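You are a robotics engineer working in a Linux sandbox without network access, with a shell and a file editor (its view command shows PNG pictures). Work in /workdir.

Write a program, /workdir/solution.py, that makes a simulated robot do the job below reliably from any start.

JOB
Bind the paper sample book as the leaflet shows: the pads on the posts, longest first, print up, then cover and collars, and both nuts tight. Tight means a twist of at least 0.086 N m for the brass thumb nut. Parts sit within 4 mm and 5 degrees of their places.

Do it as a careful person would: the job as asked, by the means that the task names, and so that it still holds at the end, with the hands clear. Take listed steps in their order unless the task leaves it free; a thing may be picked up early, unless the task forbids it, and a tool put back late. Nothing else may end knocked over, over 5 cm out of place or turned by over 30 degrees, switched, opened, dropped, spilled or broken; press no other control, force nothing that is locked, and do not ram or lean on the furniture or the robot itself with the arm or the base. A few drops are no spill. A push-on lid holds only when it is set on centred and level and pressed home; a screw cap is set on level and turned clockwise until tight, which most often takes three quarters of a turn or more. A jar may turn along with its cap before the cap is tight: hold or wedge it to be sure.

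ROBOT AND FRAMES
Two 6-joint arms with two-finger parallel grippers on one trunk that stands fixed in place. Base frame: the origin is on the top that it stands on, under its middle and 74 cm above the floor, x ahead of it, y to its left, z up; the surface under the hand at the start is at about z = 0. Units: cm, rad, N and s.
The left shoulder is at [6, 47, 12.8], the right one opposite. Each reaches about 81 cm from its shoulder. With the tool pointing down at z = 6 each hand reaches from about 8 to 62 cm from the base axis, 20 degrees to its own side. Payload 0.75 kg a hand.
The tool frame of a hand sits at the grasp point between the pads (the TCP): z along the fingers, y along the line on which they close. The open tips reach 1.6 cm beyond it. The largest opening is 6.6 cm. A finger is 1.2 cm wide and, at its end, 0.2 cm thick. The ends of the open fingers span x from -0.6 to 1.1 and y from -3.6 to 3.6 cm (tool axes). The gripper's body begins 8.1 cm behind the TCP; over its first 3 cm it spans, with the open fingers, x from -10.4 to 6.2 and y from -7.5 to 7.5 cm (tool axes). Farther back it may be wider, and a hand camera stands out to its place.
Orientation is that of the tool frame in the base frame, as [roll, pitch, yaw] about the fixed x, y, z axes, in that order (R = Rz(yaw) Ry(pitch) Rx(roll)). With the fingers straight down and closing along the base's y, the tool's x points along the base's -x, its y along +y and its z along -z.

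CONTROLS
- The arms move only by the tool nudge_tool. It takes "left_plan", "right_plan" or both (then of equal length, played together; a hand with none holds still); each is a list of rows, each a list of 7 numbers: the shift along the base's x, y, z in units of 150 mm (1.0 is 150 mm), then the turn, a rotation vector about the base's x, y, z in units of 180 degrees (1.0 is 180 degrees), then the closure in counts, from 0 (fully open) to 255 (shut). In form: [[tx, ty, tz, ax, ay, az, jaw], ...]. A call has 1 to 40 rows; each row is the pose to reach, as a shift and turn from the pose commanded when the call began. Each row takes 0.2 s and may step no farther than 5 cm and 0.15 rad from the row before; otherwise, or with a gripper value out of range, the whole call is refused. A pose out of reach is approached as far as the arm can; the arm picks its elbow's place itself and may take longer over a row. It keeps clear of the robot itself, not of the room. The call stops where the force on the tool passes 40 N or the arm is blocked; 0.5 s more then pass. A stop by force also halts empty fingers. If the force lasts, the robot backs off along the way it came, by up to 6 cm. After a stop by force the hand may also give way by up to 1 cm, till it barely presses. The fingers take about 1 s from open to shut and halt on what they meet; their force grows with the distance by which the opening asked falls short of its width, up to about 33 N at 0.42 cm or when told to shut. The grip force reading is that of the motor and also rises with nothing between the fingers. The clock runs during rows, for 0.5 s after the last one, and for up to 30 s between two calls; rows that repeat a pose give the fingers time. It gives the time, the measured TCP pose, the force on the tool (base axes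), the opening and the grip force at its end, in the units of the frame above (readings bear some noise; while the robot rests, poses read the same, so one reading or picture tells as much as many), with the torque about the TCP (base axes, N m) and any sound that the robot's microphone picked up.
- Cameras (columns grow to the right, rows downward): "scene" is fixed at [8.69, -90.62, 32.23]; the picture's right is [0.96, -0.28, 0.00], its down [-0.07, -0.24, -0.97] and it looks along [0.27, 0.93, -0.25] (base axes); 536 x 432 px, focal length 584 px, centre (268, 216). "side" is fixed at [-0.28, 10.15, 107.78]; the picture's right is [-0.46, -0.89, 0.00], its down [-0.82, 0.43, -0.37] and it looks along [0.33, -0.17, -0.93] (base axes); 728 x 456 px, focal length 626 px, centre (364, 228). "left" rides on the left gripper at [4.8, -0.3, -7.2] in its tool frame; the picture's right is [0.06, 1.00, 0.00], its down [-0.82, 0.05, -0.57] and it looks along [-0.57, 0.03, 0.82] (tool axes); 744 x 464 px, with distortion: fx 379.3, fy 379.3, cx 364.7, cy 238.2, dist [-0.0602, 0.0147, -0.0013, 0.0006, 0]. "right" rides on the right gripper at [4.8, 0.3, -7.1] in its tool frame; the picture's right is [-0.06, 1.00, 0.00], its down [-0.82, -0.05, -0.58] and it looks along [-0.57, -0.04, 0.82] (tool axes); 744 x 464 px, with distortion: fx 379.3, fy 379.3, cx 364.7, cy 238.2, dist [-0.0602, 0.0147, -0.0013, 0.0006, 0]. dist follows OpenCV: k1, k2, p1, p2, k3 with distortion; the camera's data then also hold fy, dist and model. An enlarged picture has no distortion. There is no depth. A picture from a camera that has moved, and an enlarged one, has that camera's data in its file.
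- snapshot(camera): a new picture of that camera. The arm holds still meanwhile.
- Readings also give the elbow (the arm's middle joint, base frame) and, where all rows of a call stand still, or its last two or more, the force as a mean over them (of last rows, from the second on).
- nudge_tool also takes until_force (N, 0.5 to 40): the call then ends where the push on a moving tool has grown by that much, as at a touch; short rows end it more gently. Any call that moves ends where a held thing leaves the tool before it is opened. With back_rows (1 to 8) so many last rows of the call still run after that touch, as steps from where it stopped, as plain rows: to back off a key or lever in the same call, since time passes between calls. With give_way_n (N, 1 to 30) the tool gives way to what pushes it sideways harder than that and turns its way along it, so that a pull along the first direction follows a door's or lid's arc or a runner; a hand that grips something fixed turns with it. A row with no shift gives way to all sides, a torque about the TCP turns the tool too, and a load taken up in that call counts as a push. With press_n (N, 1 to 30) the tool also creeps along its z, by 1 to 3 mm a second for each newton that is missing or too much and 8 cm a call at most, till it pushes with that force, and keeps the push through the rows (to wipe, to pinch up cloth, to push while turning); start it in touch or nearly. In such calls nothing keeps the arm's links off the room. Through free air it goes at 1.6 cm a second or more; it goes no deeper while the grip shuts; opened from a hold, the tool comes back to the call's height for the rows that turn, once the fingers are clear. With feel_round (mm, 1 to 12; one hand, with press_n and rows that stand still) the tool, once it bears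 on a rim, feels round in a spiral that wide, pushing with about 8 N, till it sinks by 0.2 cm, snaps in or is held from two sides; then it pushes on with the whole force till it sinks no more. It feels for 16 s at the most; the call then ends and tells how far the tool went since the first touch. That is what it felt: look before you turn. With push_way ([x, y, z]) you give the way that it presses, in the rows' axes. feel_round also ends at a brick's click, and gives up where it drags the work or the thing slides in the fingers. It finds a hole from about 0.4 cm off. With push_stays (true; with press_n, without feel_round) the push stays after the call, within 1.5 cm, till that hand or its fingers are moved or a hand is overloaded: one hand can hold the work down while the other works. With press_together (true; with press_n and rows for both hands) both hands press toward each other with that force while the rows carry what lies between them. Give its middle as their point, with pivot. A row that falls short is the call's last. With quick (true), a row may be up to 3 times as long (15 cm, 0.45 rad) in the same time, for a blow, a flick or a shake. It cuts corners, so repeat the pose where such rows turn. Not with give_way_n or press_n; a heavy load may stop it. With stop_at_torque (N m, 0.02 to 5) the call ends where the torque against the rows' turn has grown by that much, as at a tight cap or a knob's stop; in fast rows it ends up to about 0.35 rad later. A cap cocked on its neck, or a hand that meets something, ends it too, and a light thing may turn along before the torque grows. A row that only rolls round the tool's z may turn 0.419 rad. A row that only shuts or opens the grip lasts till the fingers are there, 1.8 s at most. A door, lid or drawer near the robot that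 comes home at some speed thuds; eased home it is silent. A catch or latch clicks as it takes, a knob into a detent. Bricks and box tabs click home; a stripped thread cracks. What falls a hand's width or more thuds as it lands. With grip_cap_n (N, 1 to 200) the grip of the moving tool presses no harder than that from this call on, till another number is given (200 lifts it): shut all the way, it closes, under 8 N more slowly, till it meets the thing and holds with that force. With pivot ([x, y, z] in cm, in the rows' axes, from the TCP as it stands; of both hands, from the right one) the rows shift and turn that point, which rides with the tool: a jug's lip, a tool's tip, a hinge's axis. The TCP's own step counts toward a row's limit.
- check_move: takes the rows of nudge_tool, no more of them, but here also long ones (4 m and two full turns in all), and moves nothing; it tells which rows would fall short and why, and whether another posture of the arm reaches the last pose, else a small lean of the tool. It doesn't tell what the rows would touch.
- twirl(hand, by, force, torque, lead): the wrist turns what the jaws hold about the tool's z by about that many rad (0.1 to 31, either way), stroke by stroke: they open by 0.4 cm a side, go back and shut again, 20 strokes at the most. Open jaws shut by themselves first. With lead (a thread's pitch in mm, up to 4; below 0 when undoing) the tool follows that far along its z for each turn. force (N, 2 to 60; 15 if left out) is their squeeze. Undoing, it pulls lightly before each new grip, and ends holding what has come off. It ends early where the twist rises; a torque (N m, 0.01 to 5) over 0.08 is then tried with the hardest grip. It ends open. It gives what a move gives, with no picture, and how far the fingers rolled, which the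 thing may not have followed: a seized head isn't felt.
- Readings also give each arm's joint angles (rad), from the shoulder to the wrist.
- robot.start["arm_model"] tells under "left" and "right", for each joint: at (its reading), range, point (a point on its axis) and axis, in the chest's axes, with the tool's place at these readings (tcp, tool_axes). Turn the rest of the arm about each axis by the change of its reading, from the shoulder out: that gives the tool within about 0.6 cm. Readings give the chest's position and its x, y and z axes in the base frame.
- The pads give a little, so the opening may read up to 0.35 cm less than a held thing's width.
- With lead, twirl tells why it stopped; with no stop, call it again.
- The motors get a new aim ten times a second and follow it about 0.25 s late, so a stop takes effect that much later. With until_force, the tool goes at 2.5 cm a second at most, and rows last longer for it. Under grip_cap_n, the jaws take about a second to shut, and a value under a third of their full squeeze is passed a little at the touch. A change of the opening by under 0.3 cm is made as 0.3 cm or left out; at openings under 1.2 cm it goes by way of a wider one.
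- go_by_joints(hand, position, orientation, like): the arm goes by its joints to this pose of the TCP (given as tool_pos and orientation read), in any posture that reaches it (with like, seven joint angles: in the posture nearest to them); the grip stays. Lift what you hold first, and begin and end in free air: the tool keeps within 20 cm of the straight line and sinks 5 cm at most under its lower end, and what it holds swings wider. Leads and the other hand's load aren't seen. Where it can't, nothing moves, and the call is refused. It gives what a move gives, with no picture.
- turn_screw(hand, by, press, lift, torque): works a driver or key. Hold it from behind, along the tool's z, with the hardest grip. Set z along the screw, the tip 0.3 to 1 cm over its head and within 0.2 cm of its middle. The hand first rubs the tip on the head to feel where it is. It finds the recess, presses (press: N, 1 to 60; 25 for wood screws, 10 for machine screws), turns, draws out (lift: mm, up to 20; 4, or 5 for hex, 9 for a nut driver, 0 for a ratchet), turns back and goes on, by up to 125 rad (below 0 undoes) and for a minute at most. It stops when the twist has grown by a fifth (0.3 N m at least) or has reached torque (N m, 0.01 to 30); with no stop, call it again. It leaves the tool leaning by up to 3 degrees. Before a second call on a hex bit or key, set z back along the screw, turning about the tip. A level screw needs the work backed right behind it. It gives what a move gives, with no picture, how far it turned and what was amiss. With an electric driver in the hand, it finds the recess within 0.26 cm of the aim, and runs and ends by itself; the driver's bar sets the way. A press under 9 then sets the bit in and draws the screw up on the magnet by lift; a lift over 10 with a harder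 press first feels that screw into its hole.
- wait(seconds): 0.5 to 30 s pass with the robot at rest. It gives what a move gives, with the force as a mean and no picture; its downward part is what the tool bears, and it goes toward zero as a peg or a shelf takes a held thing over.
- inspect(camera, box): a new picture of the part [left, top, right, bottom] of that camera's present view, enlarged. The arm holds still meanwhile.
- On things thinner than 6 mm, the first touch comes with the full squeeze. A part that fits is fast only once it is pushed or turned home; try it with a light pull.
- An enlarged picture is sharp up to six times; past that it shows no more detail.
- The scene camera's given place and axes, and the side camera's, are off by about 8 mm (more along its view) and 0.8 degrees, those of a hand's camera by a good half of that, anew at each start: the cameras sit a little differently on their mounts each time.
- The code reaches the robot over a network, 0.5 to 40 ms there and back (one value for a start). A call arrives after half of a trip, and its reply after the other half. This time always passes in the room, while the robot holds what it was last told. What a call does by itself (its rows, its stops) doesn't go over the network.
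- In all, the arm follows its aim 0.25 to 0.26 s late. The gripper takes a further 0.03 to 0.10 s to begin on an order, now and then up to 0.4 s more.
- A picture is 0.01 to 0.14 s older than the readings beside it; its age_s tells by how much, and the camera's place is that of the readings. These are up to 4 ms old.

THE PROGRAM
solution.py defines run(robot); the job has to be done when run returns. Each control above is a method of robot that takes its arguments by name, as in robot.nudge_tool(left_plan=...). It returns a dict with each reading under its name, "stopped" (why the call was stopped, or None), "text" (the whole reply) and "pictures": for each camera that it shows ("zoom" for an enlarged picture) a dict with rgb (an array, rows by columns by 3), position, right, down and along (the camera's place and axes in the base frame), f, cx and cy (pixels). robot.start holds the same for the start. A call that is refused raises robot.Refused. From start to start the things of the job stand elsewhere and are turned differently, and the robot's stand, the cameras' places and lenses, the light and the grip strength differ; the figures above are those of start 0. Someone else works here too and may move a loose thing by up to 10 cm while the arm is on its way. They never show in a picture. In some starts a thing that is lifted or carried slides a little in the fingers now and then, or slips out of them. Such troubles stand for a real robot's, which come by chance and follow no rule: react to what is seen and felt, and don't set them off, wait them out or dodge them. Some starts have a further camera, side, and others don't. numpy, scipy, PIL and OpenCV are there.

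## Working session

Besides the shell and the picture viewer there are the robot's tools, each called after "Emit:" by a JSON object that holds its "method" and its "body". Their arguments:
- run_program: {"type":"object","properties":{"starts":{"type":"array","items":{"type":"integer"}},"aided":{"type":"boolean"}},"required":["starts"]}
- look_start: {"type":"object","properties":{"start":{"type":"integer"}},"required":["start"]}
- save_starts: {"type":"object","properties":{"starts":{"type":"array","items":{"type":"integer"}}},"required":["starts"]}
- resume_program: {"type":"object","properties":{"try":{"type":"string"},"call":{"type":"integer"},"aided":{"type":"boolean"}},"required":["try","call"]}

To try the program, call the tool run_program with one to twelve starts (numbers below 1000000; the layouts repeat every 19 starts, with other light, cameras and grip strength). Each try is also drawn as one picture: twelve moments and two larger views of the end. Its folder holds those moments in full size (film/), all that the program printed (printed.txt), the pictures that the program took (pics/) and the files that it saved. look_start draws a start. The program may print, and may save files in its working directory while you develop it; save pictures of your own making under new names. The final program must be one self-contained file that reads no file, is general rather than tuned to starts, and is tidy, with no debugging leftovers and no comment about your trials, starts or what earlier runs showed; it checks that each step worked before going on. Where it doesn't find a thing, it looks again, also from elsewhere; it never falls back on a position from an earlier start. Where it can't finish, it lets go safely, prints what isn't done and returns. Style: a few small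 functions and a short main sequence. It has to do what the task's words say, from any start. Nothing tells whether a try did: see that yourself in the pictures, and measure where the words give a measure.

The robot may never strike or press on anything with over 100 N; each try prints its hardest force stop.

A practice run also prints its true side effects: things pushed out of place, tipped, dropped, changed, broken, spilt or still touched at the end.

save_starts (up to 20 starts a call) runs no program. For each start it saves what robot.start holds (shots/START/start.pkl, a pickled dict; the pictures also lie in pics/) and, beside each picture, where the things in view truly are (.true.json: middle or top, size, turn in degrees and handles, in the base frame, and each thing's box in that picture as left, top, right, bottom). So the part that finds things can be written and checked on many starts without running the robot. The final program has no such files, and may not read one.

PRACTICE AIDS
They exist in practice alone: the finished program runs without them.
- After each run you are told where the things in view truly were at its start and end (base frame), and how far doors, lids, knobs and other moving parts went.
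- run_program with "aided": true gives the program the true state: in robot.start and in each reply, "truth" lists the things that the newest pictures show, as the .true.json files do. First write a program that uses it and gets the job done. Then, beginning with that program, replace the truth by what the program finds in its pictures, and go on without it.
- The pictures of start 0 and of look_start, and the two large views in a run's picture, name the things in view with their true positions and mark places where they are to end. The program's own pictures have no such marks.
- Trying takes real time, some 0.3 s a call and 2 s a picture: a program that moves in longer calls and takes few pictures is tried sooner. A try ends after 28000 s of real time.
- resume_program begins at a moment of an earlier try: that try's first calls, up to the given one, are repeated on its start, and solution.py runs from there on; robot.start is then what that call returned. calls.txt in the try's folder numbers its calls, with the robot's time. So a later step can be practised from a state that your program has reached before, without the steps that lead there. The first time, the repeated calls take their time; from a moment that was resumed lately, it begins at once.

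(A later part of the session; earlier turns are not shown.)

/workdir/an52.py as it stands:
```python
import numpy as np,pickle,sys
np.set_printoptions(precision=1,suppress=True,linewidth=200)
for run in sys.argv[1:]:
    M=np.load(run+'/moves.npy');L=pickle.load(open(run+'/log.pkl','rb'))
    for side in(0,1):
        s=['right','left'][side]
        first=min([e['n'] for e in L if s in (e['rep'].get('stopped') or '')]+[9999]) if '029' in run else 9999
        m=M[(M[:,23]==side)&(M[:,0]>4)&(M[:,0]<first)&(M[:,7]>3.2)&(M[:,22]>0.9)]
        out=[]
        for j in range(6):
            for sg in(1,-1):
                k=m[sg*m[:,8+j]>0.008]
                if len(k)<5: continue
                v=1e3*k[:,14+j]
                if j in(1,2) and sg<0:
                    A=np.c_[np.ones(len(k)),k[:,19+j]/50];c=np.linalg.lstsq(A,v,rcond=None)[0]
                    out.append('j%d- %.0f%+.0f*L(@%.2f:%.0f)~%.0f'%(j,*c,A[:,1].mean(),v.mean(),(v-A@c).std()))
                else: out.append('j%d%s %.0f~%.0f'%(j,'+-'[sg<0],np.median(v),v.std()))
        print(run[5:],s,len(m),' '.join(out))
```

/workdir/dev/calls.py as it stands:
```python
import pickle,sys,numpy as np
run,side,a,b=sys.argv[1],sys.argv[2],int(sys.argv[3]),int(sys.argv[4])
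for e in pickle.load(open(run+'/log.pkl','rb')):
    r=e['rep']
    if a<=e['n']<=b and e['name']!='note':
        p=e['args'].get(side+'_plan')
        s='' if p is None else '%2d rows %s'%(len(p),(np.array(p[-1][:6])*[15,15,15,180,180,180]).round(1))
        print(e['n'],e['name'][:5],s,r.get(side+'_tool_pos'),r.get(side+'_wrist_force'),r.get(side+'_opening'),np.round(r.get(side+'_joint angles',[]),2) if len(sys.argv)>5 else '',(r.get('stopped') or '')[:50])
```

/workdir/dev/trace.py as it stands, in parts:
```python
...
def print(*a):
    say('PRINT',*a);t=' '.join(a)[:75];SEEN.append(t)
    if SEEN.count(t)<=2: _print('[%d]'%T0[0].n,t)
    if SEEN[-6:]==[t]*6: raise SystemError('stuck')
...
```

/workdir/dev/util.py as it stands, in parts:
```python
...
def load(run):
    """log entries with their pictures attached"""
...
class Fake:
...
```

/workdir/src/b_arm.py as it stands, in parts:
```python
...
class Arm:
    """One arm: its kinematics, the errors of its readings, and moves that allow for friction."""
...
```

Emit:
{"method": "run_program", "body": {"starts": [114,109,110,96,99,105,107,112]}}

```text
start 114: the program ran to its end; ended at 1546 s after 850 calls; force stops 0; side effects: none; picture: runs/032_start114/film.png
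truly, at the start (base frame, cm): black sample pad middle [32.1, -36.9, 1.7], turned -86.0 degrees; purple sample pad middle [35.9, 43.2, 1.7], turned -106.0 degrees; blue sample pad middle [31.2, 26.6, 1.7], turned -106.0 degrees; teal sample pad middle [30.9, -19.7, 1.7], turned -86.0 degrees; green sample pad middle [33.5, 34.9, 1.7], turned -106.0 degrees; yellow sample pad middle [30.3, -11.2, 1.7], turned -86.0 degrees; orange sample pad middle [31.5, -28.3, 1.7], turned -86.0 degrees; red sample pad middle [28.8, 18.3, 1.7], turned -106.0 degrees; pink sample pad middle [46.6, 23.1, 1.7], turned -90.0 degrees; leather cover middle [46.6, 14.5, 1.7], turned -90.0 degrees; steel collar middle [46.6, -6.0, 0.3], turned -32.0 degrees; steel collar middle [15.8, -6.3, 0.3], turned -169.0 degrees; brass thumb nut middle [50.4, -6.5, 0.6], turned -52.0 degrees; brass thumb nut middle [41.1, -45.1, 0.6], turned -133.0 degrees; back board middle [31.3, 0.0, 4.4], turned -90.0 degrees; ribbed rest middle [31.2, -24.0, 0.7], turned -86.0 degrees
truly, at the end (base frame, cm): black sample pad middle [31.7, 0.0, 1.3], turned -90.0 degrees; purple sample pad middle [32.4, -0.1, 1.9], turned -89.0 degrees; blue sample pad middle [33.2, -0.1, 2.5], turned -89.0 degrees; teal sample pad middle [33.9, -0.1, 3.1], turned -89.0 degrees; green sample pad middle [34.7, 0.0, 3.7], turned -90.0 degrees; yellow sample pad middle [35.5, 0.1, 4.3], turned -92.0 degrees; orange sample pad middle [36.2, 0.1, 4.9], turned -92.0 degrees; red sample pad middle [37.0, 0.1, 5.5], turned -92.0 degrees; pink sample pad middle [37.7, 0.1, 6.1], turned -92.0 degrees; leather cover middle [38.5, 0.0, 6.6], turned -91.0 degrees; steel collar middle [40.6, 1.8, 7.1], turned -152.0 degrees; steel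 collar middle [40.5, -1.8, 7.1], turned 158.0 degrees; brass thumb nut middle [40.5, 1.8, 8.0], turned -29.0 degrees; brass thumb nut middle [40.5, -1.8, 8.0], turned 171.0 degrees; ribbed rest middle [32.3, 30.8, 0.7], turned -106.0 degrees; ribbed rest middle [31.3, -23.8, 0.7], turned -86.0 degrees
[190] yellow pad: stopped in row 6 (right hand): the held thing left the tool; th
[266] orange pad: stopped in row 4 (right hand): the held thing left the tool; th
[850] The book is bound.

start 109: the program ran to its end; ended at 930 s after 539 calls; force stops 0; side effects: wj book rest is still touched; picture: runs/032_start109/film.png
truly, at the start (base frame, cm): black sample pad middle [27.5, -39.7, 1.7], turned -96.0 degrees; purple sample pad middle [23.9, 36.8, 1.7], turned -72.0 degrees; blue sample pad middle [29.1, 20.4, 1.7], turned -72.0 degrees; teal sample pad middle [29.4, -22.6, 1.7], turned -96.0 degrees; green sample pad middle [26.5, 28.6, 1.7], turned -72.0 degrees; yellow sample pad middle [30.3, -14.1, 1.7], turned -96.0 degrees; orange sample pad middle [28.5, -31.2, 1.7], turned -96.0 degrees; red sample pad middle [31.7, 12.2, 1.7], turned -72.0 degrees; pink sample pad middle [44.6, 20.7, 1.7], turned -95.0 degrees; leather cover middle [43.9, 12.1, 1.7], turned -95.0 degrees; steel collar middle [43.1, -8.8, 0.3], turned 44.0 degrees; steel collar middle [52.1, 6.3, 0.3], turned 34.0 degrees; brass thumb nut middle [27.3, -7.4, 0.6], turned -165.0 degrees; brass thumb nut middle [35.0, -6.6, 0.6], turned 114.0 degrees; back board middle [31.3, 0.0, 4.4], turned -90.0 degrees; ribbed rest middle [28.9, -26.9, 0.7], turned -96.0 degrees
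truly, at the end (base frame, cm): black sample pad middle [31.7, 0.0, 1.3], turned -90.0 degrees; purple sample pad middle [32.4, -0.1, 1.9], turned -90.0 degrees; blue sample pad middle [33.2, 0.0, 2.5], turned -90.0 degrees; teal sample pad middle [33.9, 0.0, 3.1], turned -91.0 degrees; green sample pad middle [34.7, -0.1, 3.7], turned -90.0 degrees; yellow sample pad middle [35.4, 0.0, 4.3], turned -90.0 degrees; orange sample pad middle [36.2, 0.0, 4.9], turned -90.0 degrees; red sample pad middle [37.0, -0.1, 5.5], turned -90.0 degrees; pink sample pad middle [37.7, -0.1, 6.1], turned -90.0 degrees; leather cover middle [38.5, -0.1, 6.6], turned -90.0 degrees; steel collar middle [40.6, -1.8, 7.2], turned 34.0 degrees; steel collar middle [40.5, 1.8, 7.2], turned 50.0 degrees; brass thumb nut middle [26.8, -7.7, 1.0], turned -162.0 degrees; brass thumb nut middle [40.5, -1.8, 8.0], turned -31.0 degrees; back board middle [31.3, 0.0, 4.4], turned -90.0 degrees; ribbed rest middle [28.8, -26.9, 0.7], turned -96.0 degrees
[534] nut: row 1 steps farther than a row can; nothing moved
[535] nut: row 1 steps farther than a row can; nothing moved
stuck

start 110: the program ran to its end; ended at 1370 s after 771 calls; force stops 0; side effects: none; picture: runs/032_start110/film.png
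truly, at the start (base frame, cm): black sample pad middle [29.9, -42.5, 1.7], turned -98.0 degrees; purple sample pad middle [25.8, 37.8, 1.7], turned -109.0 degrees; blue sample pad middle [20.2, 21.5, 1.7], turned -109.0 degrees; teal sample pad middle [32.3, -25.5, 1.7], turned -98.0 degrees; green sample pad middle [23.0, 29.7, 1.7], turned -109.0 degrees; yellow sample pad middle [33.5, -17.0, 1.7], turned -98.0 degrees; orange sample pad middle [31.1, -34.0, 1.7], turned -98.0 degrees; red sample pad middle [17.3, 13.4, 1.7], turned -109.0 degrees; pink sample pad middle [41.7, 24.8, 1.7], turned -97.0 degrees; leather cover middle [40.6, 16.3, 1.7], turned -97.0 degrees; steel collar middle [53.5, -36.6, 0.3], turned -66.0 degrees; steel collar middle [48.4, 0.6, 0.3], turned 144.0 degrees; brass thumb nut middle [40.0, -32.4, 0.6], turned 32.0 degrees; brass thumb nut middle [20.5, -28.6, 0.6], turned 115.0 degrees; ribbed rest middle [31.7, -29.7, 0.7], turned -98.0 degrees; reply card pack middle [67.0, 45.0, 4.5], turned -83.0 degrees
truly, at the end (base frame, cm): black sample pad middle [31.7, 0.0, 1.3], turned -90.0 degrees; purple sample pad middle [32.4, 0.0, 1.9], turned -90.0 degrees; blue sample pad middle [33.2, 0.0, 2.5], turned -91.0 degrees; teal sample pad middle [34.0, 0.0, 3.1], turned -91.0 degrees; green sample pad middle [34.7, -0.1, 3.7], turned -90.0 degrees; yellow sample pad middle [35.5, 0.0, 4.3], turned -90.0 degrees; orange sample pad middle [36.2, -0.1, 4.9], turned -89.0 degrees; red sample pad middle [37.0, 0.0, 5.5], turned -90.0 degrees; pink sample pad middle [37.8, 0.0, 6.1], turned -91.0 degrees; leather cover middle [38.5, 0.0, 6.6], turned -91.0 degrees; steel collar middle [40.6, -1.8, 7.1], turned -57.0 degrees; steel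 collar middle [40.5, 1.8, 7.1], turned -7.0 degrees; brass thumb nut middle [40.5, -1.8, 8.0], turned 32.0 degrees; brass thumb nut middle [40.5, 1.8, 8.0], turned 68.0 degrees; ribbed rest middle [31.7, -29.7, 0.7], turned -98.0 degrees; ribbed rest middle [21.6, 25.6, 0.7], turned -109.0 degrees
[312] collar: it is not where it was seen
[771] The book is bound.

start 96: the program ran to its end; ended at 1290 s after 724 calls; force stops 0; side effects: none; picture: runs/032_start96/film.png
truly, at the start (base frame, cm): black sample pad middle [20.6, -28.1, 1.7], turned -97.0 degrees; purple sample pad middle [32.0, 50.0, 1.7], turned -90.0 degrees; blue sample pad middle [32.1, 32.8, 1.7], turned -90.0 degrees; teal sample pad middle [22.6, -11.1, 1.7], turned -97.0 degrees; green sample pad middle [32.0, 41.4, 1.7], turned -90.0 degrees; yellow sample pad middle [23.6, -2.5, 1.7], turned -97.0 degrees; orange sample pad middle [21.6, -19.6, 1.7], turned -97.0 degrees; red sample pad middle [32.2, 24.2, 1.7], turned -90.0 degrees; pink sample pad middle [48.6, 34.9, 1.7], turned -88.0 degrees; leather cover middle [48.9, 26.3, 1.7], turned -88.0 degrees; steel collar middle [33.7, 17.2, 0.3], turned -4.0 degrees; steel collar middle [34.2, -6.7, 0.3], turned -125.0 degrees; brass thumb nut middle [49.0, 13.4, 0.6], turned 18.0 degrees; brass thumb nut middle [43.5, -26.0, 0.6], turned 104.0 degrees; back board middle [31.3, 10.0, 4.4], turned -90.0 degrees; peg board middle [47.0, -12.0, 0.7], turned -90.0 degrees
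truly, at the end (base frame, cm): black sample pad middle [31.7, 10.0, 1.3], turned -90.0 degrees; purple sample pad middle [32.5, 10.0, 1.9], turned -90.0 degrees; blue sample pad middle [33.2, 10.0, 2.5], turned -90.0 degrees; teal sample pad middle [34.0, 10.0, 3.1], turned -90.0 degrees; green sample pad middle [34.7, 10.0, 3.7], turned -90.0 degrees; yellow sample pad middle [35.5, 9.9, 4.3], turned -89.0 degrees; orange sample pad middle [36.2, 9.9, 4.9], turned -90.0 degrees; red sample pad middle [37.0, 10.0, 5.5], turned -91.0 degrees; pink sample pad middle [37.7, 10.0, 6.1], turned -91.0 degrees; leather cover middle [38.4, 10.0, 6.6], turned -91.0 degrees; steel collar middle [40.5, 11.8, 7.1], turned 62.0 degrees; steel collar middle [40.5, 8.2, 7.1], turned -119.0 degrees; brass thumb nut middle [40.5, 8.2, 8.0], turned -87.0 degrees; brass thumb nut middle [40.5, 11.8, 8.0], turned 115.0 degrees; ribbed rest middle [32.1, 37.1, 0.7], turned -90.0 degrees; ribbed rest middle [48.8, 30.6, 0.7], turned -88.0 degrees
[366] collar: it is not where it was seen
[724] The book is bound.

start 99: the program ran to its end; ended at 1341 s after 735 calls; force stops 0; side effects: none; picture: runs/032_start99/film.png
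truly, at the start (base frame, cm): black sample pad middle [30.4, -48.9, 1.7], turned -93.0 degrees; purple sample pad middle [24.5, 30.8, 1.7], turned -81.0 degrees; blue sample pad middle [27.3, 13.9, 1.7], turned -81.0 degrees; teal sample pad middle [31.3, -31.7, 1.7], turned -93.0 degrees; green sample pad middle [25.9, 22.3, 1.7], turned -81.0 degrees; yellow sample pad middle [31.8, -23.1, 1.7], turned -93.0 degrees; orange sample pad middle [30.9, -40.3, 1.7], turned -93.0 degrees; red sample pad middle [28.7, 5.4, 1.7], turned -81.0 degrees; pink sample pad middle [47.5, 22.5, 1.7], turned -126.0 degrees; leather cover middle [42.4, 15.5, 1.7], turned -126.0 degrees; steel collar middle [50.6, -53.8, 0.3], turned -6.0 degrees; steel collar middle [43.7, -1.2, 0.3], turned -132.0 degrees; brass thumb nut middle [21.2, -22.5, 0.6], turned 53.0 degrees; brass thumb nut middle [40.6, -38.4, 0.6], turned -167.0 degrees; ribbed rest middle [31.1, -36.0, 0.7], turned -93.0 degrees; peg board middle [47.0, -32.0, 0.7], turned -90.0 degrees
truly, at the end (base frame, cm): black sample pad middle [31.7, -10.0, 1.3], turned -90.0 degrees; purple sample pad middle [32.4, -9.9, 1.9], turned -91.0 degrees; blue sample pad middle [33.2, -9.9, 2.5], turned -91.0 degrees; teal sample pad middle [34.0, -9.9, 3.1], turned -91.0 degrees; green sample pad middle [34.7, -9.9, 3.7], turned -91.0 degrees; yellow sample pad middle [35.5, -9.9, 4.3], turned -91.0 degrees; orange sample pad middle [36.3, -9.9, 4.9], turned -91.0 degrees; red sample pad middle [37.0, -10.1, 5.5], turned -90.0 degrees; pink sample pad middle [37.7, -10.0, 6.1], turned -91.0 degrees; leather cover middle [38.5, -10.0, 6.6], turned -91.0 degrees; steel collar middle [40.6, -11.8, 7.1], turned -11.0 degrees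; steel collar middle [40.6, -8.2, 7.1], turned -125.0 degrees; brass thumb nut middle [40.5, -8.2, 8.0], turned -62.0 degrees; brass thumb nut middle [40.5, -11.8, 8.0], turned 124.0 degrees; ribbed rest middle [31.1, -36.0, 0.7], turned -93.0 degrees; peg board middle [47.0, -32.0, 0.7], turned -90.0 degrees
[735] The book is bound.

start 105: the program ran to its end; ended at 1443 s after 787 calls; force stops 0; side effects: none; picture: runs/032_start105/film.png
truly, at the start (base frame, cm): black sample pad middle [29.7, -47.5, 1.7], turned -92.0 degrees; purple sample pad middle [25.6, 38.4, 1.7], turned -85.0 degrees; blue sample pad middle [27.1, 21.3, 1.7], turned -85.0 degrees; teal sample pad middle [30.3, -30.3, 1.7], turned -92.0 degrees; green sample pad middle [26.3, 29.8, 1.7], turned -85.0 degrees; yellow sample pad middle [30.6, -21.7, 1.7], turned -92.0 degrees; orange sample pad middle [30.0, -38.9, 1.7], turned -92.0 degrees; red sample pad middle [27.8, 12.7, 1.7], turned -85.0 degrees; pink sample pad middle [47.5, 23.7, 1.7], turned -106.0 degrees; leather cover middle [45.2, 15.4, 1.7], turned -106.0 degrees; steel collar middle [48.2, -1.9, 0.3], turned 160.0 degrees; steel collar middle [38.5, 8.2, 0.3], turned -104.0 degrees; brass thumb nut middle [50.4, -10.3, 0.6], turned -175.0 degrees; brass thumb nut middle [23.7, -12.4, 0.6], turned -66.0 degrees; ribbed rest middle [30.2, -34.6, 0.7], turned -92.0 degrees; reply card pack middle [67.0, 40.0, 4.5], turned -83.0 degrees
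truly, at the end (base frame, cm): black sample pad middle [31.7, -5.0, 1.3], turned -90.0 degrees; purple sample pad middle [32.4, -5.0, 1.9], turned -90.0 degrees; blue sample pad middle [33.2, -4.9, 2.5], turned -90.0 degrees; teal sample pad middle [34.0, -5.1, 3.1], turned -90.0 degrees; green sample pad middle [34.7, -5.1, 3.7], turned -90.0 degrees; yellow sample pad middle [35.5, -5.1, 4.3], turned -89.0 degrees; orange sample pad middle [36.2, -5.1, 4.9], turned -89.0 degrees; red sample pad middle [37.0, -5.1, 5.5], turned -89.0 degrees; pink sample pad middle [37.7, -5.0, 6.1], turned -91.0 degrees; leather cover middle [38.5, -5.0, 6.6], turned -92.0 degrees; steel collar middle [40.6, -3.2, 7.1], turned -146.0 degrees; steel collar middle [40.6, -6.8, 7.2], turned -162.0 degrees; brass thumb nut middle [40.5, -3.2, 8.0], turned -140.0 degrees; brass thumb nut middle [40.5, -6.8, 8.0], turned 173.0 degrees; ribbed rest middle [30.4, -34.2, 0.7], turned -92.0 degrees; ribbed rest middle [26.7, 25.5, 0.7], turned -85.0 degrees
[227] orange pad: stopped in row 7 (right hand): the held thing left the tool; th
[606] nut: it is not where it was seen
[787] The book is bound.

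start 107: the program ran to its end; ended at 1359 s after 749 calls; force stops 0; side effects: none; picture: runs/032_start107/film.png
truly, at the start (base frame, cm): black sample pad middle [24.6, -27.1, 1.7], turned -104.0 degrees; purple sample pad middle [33.4, 50.2, 1.7], turned -104.0 degrees; blue sample pad middle [29.2, 33.5, 1.7], turned -104.0 degrees; teal sample pad middle [28.8, -10.4, 1.7], turned -104.0 degrees; green sample pad middle [31.3, 41.9, 1.7], turned -104.0 degrees; yellow sample pad middle [30.9, -2.1, 1.7], turned -104.0 degrees; orange sample pad middle [26.7, -18.7, 1.7], turned -104.0 degrees; red sample pad middle [27.1, 25.2, 1.7], turned -104.0 degrees; pink sample pad middle [44.9, 36.8, 1.7], turned -95.0 degrees; leather cover middle [44.2, 28.2, 1.7], turned -95.0 degrees; steel collar middle [48.7, -30.1, 0.3], turned -28.0 degrees; steel collar middle [46.1, 1.6, 0.3], turned 104.0 degrees; brass thumb nut middle [51.9, -25.4, 0.6], turned 143.0 degrees; brass thumb nut middle [47.8, 9.9, 0.6], turned -141.0 degrees; back board middle [31.3, 10.0, 4.4], turned -90.0 degrees; ribbed rest middle [27.8, -14.6, 0.7], turned -104.0 degrees
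truly, at the end (base frame, cm): black sample pad middle [31.7, 10.0, 1.3], turned -90.0 degrees; purple sample pad middle [32.4, 9.8, 1.9], turned -89.0 degrees; blue sample pad middle [33.2, 9.8, 2.5], turned -89.0 degrees; teal sample pad middle [33.9, 9.8, 3.1], turned -89.0 degrees; green sample pad middle [34.7, 9.9, 3.7], turned -90.0 degrees; yellow sample pad middle [35.4, 9.9, 4.3], turned -89.0 degrees; orange sample pad middle [36.2, 9.8, 4.9], turned -89.0 degrees; red sample pad middle [36.9, 9.9, 5.5], turned -89.0 degrees; pink sample pad middle [37.6, 10.0, 6.1], turned -90.0 degrees; leather cover middle [38.4, 10.0, 6.6], turned -90.0 degrees; steel collar middle [40.4, 8.2, 7.1], turned -2.0 degrees; steel collar middle [40.4, 11.8, 7.2], turned 109.0 degrees; brass thumb nut middle [40.5, 8.2, 8.0], turned 160.0 degrees; brass thumb nut middle [40.5, 11.8, 8.0], turned -111.0 degrees; ribbed rest middle [30.3, 37.7, 0.7], turned -104.0 degrees; ribbed rest middle [44.5, 32.5, 0.7], turned -95.0 degrees
[383] collar: it is not where it was seen
[586] nut: it is not where it was seen
[749] The book is bound.

start 112: the program ran to its end; ended at 1363 s after 751 calls; force stops 0; side effects: none; picture: runs/032_start112/film.png
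truly, at the start (base frame, cm): black sample pad middle [30.8, -51.5, 1.7], turned -93.0 degrees; purple sample pad middle [23.1, 32.0, 1.7], turned -93.0 degrees; blue sample pad middle [22.1, 14.8, 1.7], turned -93.0 degrees; teal sample pad middle [31.6, -34.3, 1.7], turned -93.0 degrees; green sample pad middle [22.6, 23.4, 1.7], turned -93.0 degrees; yellow sample pad middle [32.0, -25.7, 1.7], turned -93.0 degrees; orange sample pad middle [31.2, -42.9, 1.7], turned -93.0 degrees; red sample pad middle [21.6, 6.2, 1.7], turned -93.0 degrees; pink sample pad middle [37.5, 21.3, 1.7], turned -71.0 degrees; leather cover middle [40.2, 13.1, 1.7], turned -71.0 degrees; steel collar middle [26.7, -1.7, 0.3], turned -157.0 degrees; steel collar middle [51.0, -9.2, 0.3], turned -11.0 degrees; brass thumb nut middle [52.2, 1.2, 0.6], turned -108.0 degrees; brass thumb nut middle [17.5, -20.2, 0.6], turned -106.0 degrees; ribbed rest middle [31.4, -38.6, 0.7], turned -93.0 degrees; peg board middle [47.0, -32.0, 0.7], turned -90.0 degrees
truly, at the end (base frame, cm): black sample pad middle [31.7, -10.0, 1.3], turned -90.0 degrees; purple sample pad middle [32.4, -10.0, 1.9], turned -90.0 degrees; blue sample pad middle [33.2, -9.7, 2.5], turned -92.0 degrees; teal sample pad middle [34.0, -9.8, 3.1], turned -92.0 degrees; green sample pad middle [34.7, -9.9, 3.7], turned -91.0 degrees; yellow sample pad middle [35.4, -9.9, 4.3], turned -91.0 degrees; orange sample pad middle [36.2, -9.9, 4.9], turned -91.0 degrees; red sample pad middle [36.9, -9.9, 5.5], turned -92.0 degrees; pink sample pad middle [37.6, -10.0, 6.1], turned -90.0 degrees; leather cover middle [38.5, -10.0, 6.6], turned -91.0 degrees; steel collar middle [40.5, -11.8, 7.1], turned 153.0 degrees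; steel collar middle [40.5, -8.2, 7.1], turned -27.0 degrees; brass thumb nut middle [40.5, -8.2, 8.0], turned 87.0 degrees; brass thumb nut middle [40.5, -11.8, 8.0], turned 166.0 degrees; ribbed rest middle [31.5, -38.6, 0.7], turned -93.0 degrees; peg board middle [47.0, -32.0, 0.7], turned -90.0 degrees
[751] The book is bound.
```

```bash
cd /workdir; tail -22 runs/032_start109/trace.txt | cut -c1-150| sed 's/  */ /g'; python dev/calls.py runs/032_start109 right 526 535 j | cut -c1-200; python an52.py runs/032_start*
```

```text
[496] fit BAD 0.45 [-5.6 -2.9 -8.3] [ 0. -0. 0.] at [39.79 -2.06 7.51]
[497] roll 2.69 [40.38 -1.69 9.8 ] [2.4, 3.1, 1.7] [-0.08, -0.02, 0.0] 
[498] grip 255 1.4 [40.39 -1.71 9.79]
[500] roll 2.62 [40.47 -1.73 9.81] [-5.8, -6.3, -2.8] [0.14, -0.06, -0.02] STOP
[506] twist 0.088 q5 2.42
[508] fit ok 0.68 [-1.7 -3.1 -0.6] [-0. -0. -0.] at [40.17 -2.08 8.22]
[509] roll 2.69 [40.53 -1.72 9.69] [4.8, 6.1, 2.1] [-0.1, 0.08, -0.01] 
[510] grip 255 1.31 [40.54 -1.76 9.66]
[512] roll 2.65 [40.66 -1.75 9.67] [-3.3, -6.0, 0.6] [0.09, 0.09, 0.1] STOP
[518] twist 0.186 q5 2.45
[520] STATE 520
[523] examine2 ok 0.93 [ 1.2 0.9 -2.9] [-0. -0. -0.] at [27.12 -7.41 0.31]
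[523] PLAN nut right from [27.1 -7.4 0.3] 60.0 tilt 40.0 to [ 16. -20. 0.6] -45.0 False
[526] fit ok 0.93 [-1.6 -3.3 6.1] [ 0. -0. -0.] at [26.96 -7.74 0.92]
[528] fit ok 0.85 [0.9 1.3 0.1] [ 0. -0. 0.] at [27.05 -7.61 0.93]
[533] press [ 2.8 -10.1 9.7] [-3.2 0.3 -1.8] [-1.2, 0.1, 6.9]
[534] PRINT nut: row 1 steps farther than a row can; nothing moved
[535] PRINT nut: row 1 steps farther than a row can; nothing moved
[536] PRINT nut: row 1 steps farther than a row can; nothing moved
[537] PRINT nut: row 1 steps farther than a row can; nothing moved
[538] PRINT nut: row 1 steps farther than a row can; nothing moved
[539] PRINT nut: row 1 steps farther than a row can; nothing moved
526 inspe  None None None [] 
527 nudge  6 rows [ 2.8  5.  -4.7 -0.2  0.3  0.4] [26.79, -8.14, 4.18] [-2.5, -5.1, 1.8] 2.76 [ 1.09  0.16  0.    2.23 -0.44  0.05  0.44] 
528 inspe  None None None [] 
529 nudge  4 rows [-0.3 -0.3 -0.9 -0.6  0.4  0.3] [26.75, -7.97, 3.78] [-2.3, 0.9, 2.5] 2.76 [ 1.09  0.18  0.    2.23 -0.48  0.02  0.48] 
530 nudge  6 rows [-0.3 -0.4 -2.  -1.5  1.1 -0.1] [26.65, -8.05, 2.64] [-3.2, -0.3, 11.0] 2.76 [ 1.08  0.21  0.    2.24 -0.57  0.    0.57] 
531 nudge  5 rows [-0.4  0.  -0.7  0.1  0.5  0.3] [26.59, -7.88, 2.52] [-2.8, 0.5, 13.4] 2.78 [ 1.08  0.21  0.    2.24 -0.56 -0.01  0.55] 
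532 nudge  5 rows [-1.6  0.  -0.8 -0.3  3.9  1.7] [26.75, -7.64, 2.38] [-4.2, -5.2, 9.9] 2.76 [ 1.08  0.22  0.    2.23 -0.49 -0.02  0.5 ] 
533 nudge  5 rows [-0.1 -1.6  0.9 -3.9 -0.6 -1. ] [27.07, -9.1, 3.07] [-1.2, 0.1, 6.9] 2.81 [ 1.09  0.18  0.    2.23 -0.6   0.09  0.61] 
032_start105 right 119 j0+ 2~3 j0- -3~2 j1+ -4~4 j1- 0-43*L(@0.77:-33)~4 j2+ 2~6 j2- -18+7*L(@0.59:-14)~5 j3+ 3~3 j3- -2~3 j4+ 3~3 j4- -4~5 j5+ 2~5 j5- -3~4
032_start105 left 71 j0+ 2~2 j0- -3~3 j1+ -2~3 j1- 2-43*L(@0.67:-26)~6 j2+ 2~4 j2- -10-6*L(@0.58:-13)~4 j3+ 4~5 j3- -3~5 j4+ 1~2 j4- -8~4 j5+ 3~6 j5- -5~5
032_start107 right 65 j0+ 3~3 j0- -2~3 j1+ -2~5 j1- -1-40*L(@0.68:-27)~9 j2+ 0~8 j2- -19+10*L(@0.56:-14)~6 j3+ 3~2 j3- -5~2 j4+ 3~4 j4- -4~6 j5+ 4~6 j5- -2~4
032_start107 left 172 j0+ 2~2 j0- -3~3 j1+ -3~3 j1- 0-45*L(@0.84:-38)~7 j2+ 2~7 j2- -12-6*L(@0.58:-16)~4 j3+ 1~2 j3- -4~3 j4+ 5~3 j4- -3~6 j5+ 1~4 j5- -3~4
032_start109 right 63 j0+ 3~3 j0- -2~2 j1+ -2~3 j1- -1-43*L(@0.78:-35)~3 j2+ 1~6 j2- -12-5*L(@0.60:-15)~4 j3+ 3~24 j3- -4~3 j4+ 4~3 j4- -2~5 j5+ 4~4 j5- -1~24
032_start109 left 73 j0+ 4~2 j0- -2~2 j1+ -4~4 j1- -3-40*L(@0.86:-37)~2 j2+ 0~6 j2- 3-30*L(@0.62:-16)~4 j3+ 1~3 j3- -3~3 j4+ 4~4 j4- -2~5 j5+ 4~4 j5- -3~4
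032_start110 right 94 j0+ 4~2 j0- -2~2 j1+ -2~4 j1- 3-46*L(@0.68:-28)~4 j2+ -1~5 j2- -12-1*L(@0.56:-13)~3 j3+ 2~3 j3- -3~3 j4+ 3~4 j4- -2~5 j5+ 3~3 j5- -2~4
032_start110 left 77 j0+ 2~1 j0- -4~3 j1+ -1~3 j1- -2-42*L(@0.69:-31)~4 j2+ 1~5 j2- -6-14*L(@0.59:-15)~3 j3+ 2~3 j3- -2~3 j4+ 4~3 j4- -2~4 j5+ 0~3 j5- -3~5
032_start112 right 175 j0+ 4~2 j0- -3~2 j1+ -4~4 j1- -6-40*L(@0.86:-41)~6 j2+ 2~4 j2- -18+7*L(@0.58:-15)~4 j3+ 3~3 j3- -2~3 j4+ 3~3 j4- -3~4 j5+ 3~3 j5- -3~4
032_start112 left 70 j0+ 4~2 j0- -3~3 j1+ -4~4 j1- -8-35*L(@0.75:-35)~10 j2+ -1~9 j2- -32+37*L(@0.57:-11)~6 j3+ 1~4 j3- 1~3 j4+ 3~7 j4- -4~4 j5+ 2~4 j5- -3~7
032_start114 right 101 j0+ 4~4 j0- -4~3 j1+ -2~5 j1- -2-43*L(@0.76:-34)~8 j2+ -2~7 j2- -16+3*L(@0.60:-14)~7 j3+ 2~3 j3- -3~3 j4+ 5~5 j4- -2~5 j5+ 3~5 j5- -3~5
032_start114 left 98 j0+ 5~4 j0- -3~3 j1+ -6~7 j1- -9-41*L(@0.73:-39)~8 j2+ 1~9 j2- -39+50*L(@0.60:-9)~8 j3+ -2~7 j3- -9~8 j4+ 2~5 j4- -5~6 j5+ 6~8 j5- 4~7
032_start96 right 52 j0+ 4~3 j0- -3~2 j1+ -2~3 j1- 5-57*L(@0.61:-30)~5 j2+ 0~7 j2- 10-45*L(@0.52:-13)~4 j3+ 3~2 j3- -2~2 j4+ 4~3 j4- -2~5 j5+ 4~3 j5- -3~3
032_start96 left 177 j0+ 4~2 j0- -2~3 j1+ -4~3 j1- -2-44*L(@0.87:-41)~9 j2+ 4~6 j2- 6-32*L(@0.58:-13)~5 j3+ 3~3 j3- -3~3 j4+ 3~4 j4- -5~5 j5+ 5~3 j5- -1~4
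032_start99 right 165 j0+ 3~2 j0- -2~2 j1+ -3~3 j1- -3-44*L(@0.86:-41)~6 j2+ 3~6 j2- -22+13*L(@0.58:-14)~4 j3+ 3~2 j3- -2~4 j4+ 2~4 j4- -5~5 j5+ 3~4 j5- -3~4
032_start99 left 62 j0+ 2~2 j0- -2~2 j1+ -3~3 j1- -6-35*L(@0.73:-32)~11 j2+ -1~7 j2- -9-10*L(@0.55:-15)~4 j3+ 3~4 j3- -2~3 j4+ 5~4 j4- -4~4 j5+ 2~5 j5- -3~3
```

```bash
cd /workdir && for r in runs/032_*; do echo -n "$(basename $r): "; awk '/PLAN nut.*True/{printf "\n   %s: ",$4; f=1} f&&/twist/{printf "%s ",$3} f&&/roll.*STOP/{printf "S(%s) ",$3} f&&/hover/{printf "h"} f&&/grip 255/{printf "g"} f&&/fit BAD/{printf "B"}' $r/trace.txt; echo; done; python - <<'E'
from dev.util import *
S=lib();L,P=load('runs/032_start109');a=S.Arm(Fake(L),'left')
print(a.points,a.axes,a.rest,a.limits,a.wrist,sep='\n')
E
```

```text
032_start105: 
   right: ghhhhgggggggS(-1.64) 0.116 gS(2.63) 0.083 hgS(2.64) 0.135 gS(2.52) 0.127 
   right: Bg
   right: ghhghghghggggS(-1.63) 0.13 gS(1.97) 0.131 gS(2.66) 0.135 
032_start107: 
   left: ghhgggggggS(-0.24) 0.138 gS(2.44) 0.138 gS(2.35) 0.141 g
   left: ghhgggggggS(-0.35) 0.134 gS(2.62) 0.145 gS(2.48) 0.124 
032_start109: 
   right: ghhgggghgggS(-1.0) 0.12 hgS(2.5) 0.138 BgS(2.62) 0.088 gS(2.65) 0.186 
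032_start110: 
   right: ghhgghghghgggS(-0.62) 0.113 hhgS(2.64) 0.08 gS(2.62) 0.089 gS(2.38) 0.126 gS(2.4) 0.101 hhgS(2.64) 0.178 g
   left: ghhhgggggghgS(1.34) 0.16 gS(2.03) 0.133 gS(2.63) 0.149 
032_start112: 
   right: ghhgggghgghgS(-1.21) 0.148 gS(2.64) 0.153 BgS(2.49) 0.154 g
   right: ghhgggggggS(-1.73) 0.125 gS(2.65) 0.066 hgS(2.37) 0.144 gS(2.65) 0.183 
032_start114: 
   right: ghhggghhggggS(-0.97) 0.135 hgS(2.64) 0.146 gS(2.64) 0.166 g
   left: ghhhhghghhhghghghghhhgS(0.99) 0.12 hgS(2.57) 0.124 gS(2.65) 0.108 
032_start96: 
   left: ghhhgggggggS(0.45) 0.146 gS(2.65) 0.152 gS(2.66) 0.168 
   left: ghhgggggggS(0.27) 0.12 gS(2.58) 0.136 gS(2.63) 0.08 gS(2.64) 0.138 
032_start99: 
   right: ghhgggggggS(-0.95) 0.126 gS(2.59) 0.126 gS(2.4) 0.131 
   right: ghhgggghgggS(-1.69) 0.138 gS(2.63) 0.16 gS(2.58) 0.171 
[[ 5.971 47.002  8.01 ]
 [ 5.971 47.002 12.81 ]
 [16.95  24.367 30.2  ]
 [25.087  7.6   37.48 ]
 [29.15  -0.778 41.12 ]
 [29.08  -0.638 30.65 ]]
[[ 0.     0.    -1.   ]
 [ 0.9    0.436  0.   ]
 [ 0.9    0.436  0.   ]
 [-0.407  0.838 -0.364]
 [ 0.9    0.436 -0.   ]
 [ 0.007 -0.013  1.   ]]
[1.119 0.77  0.428 0.001 1.958 1.118]
[[-3.024 -1.785  0.065 -3.024 -1.803 -3.024]
 [ 3.024  1.192  3.077  3.024  2.169  3.024]]
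[  0.03    0.003 -19.982]
```

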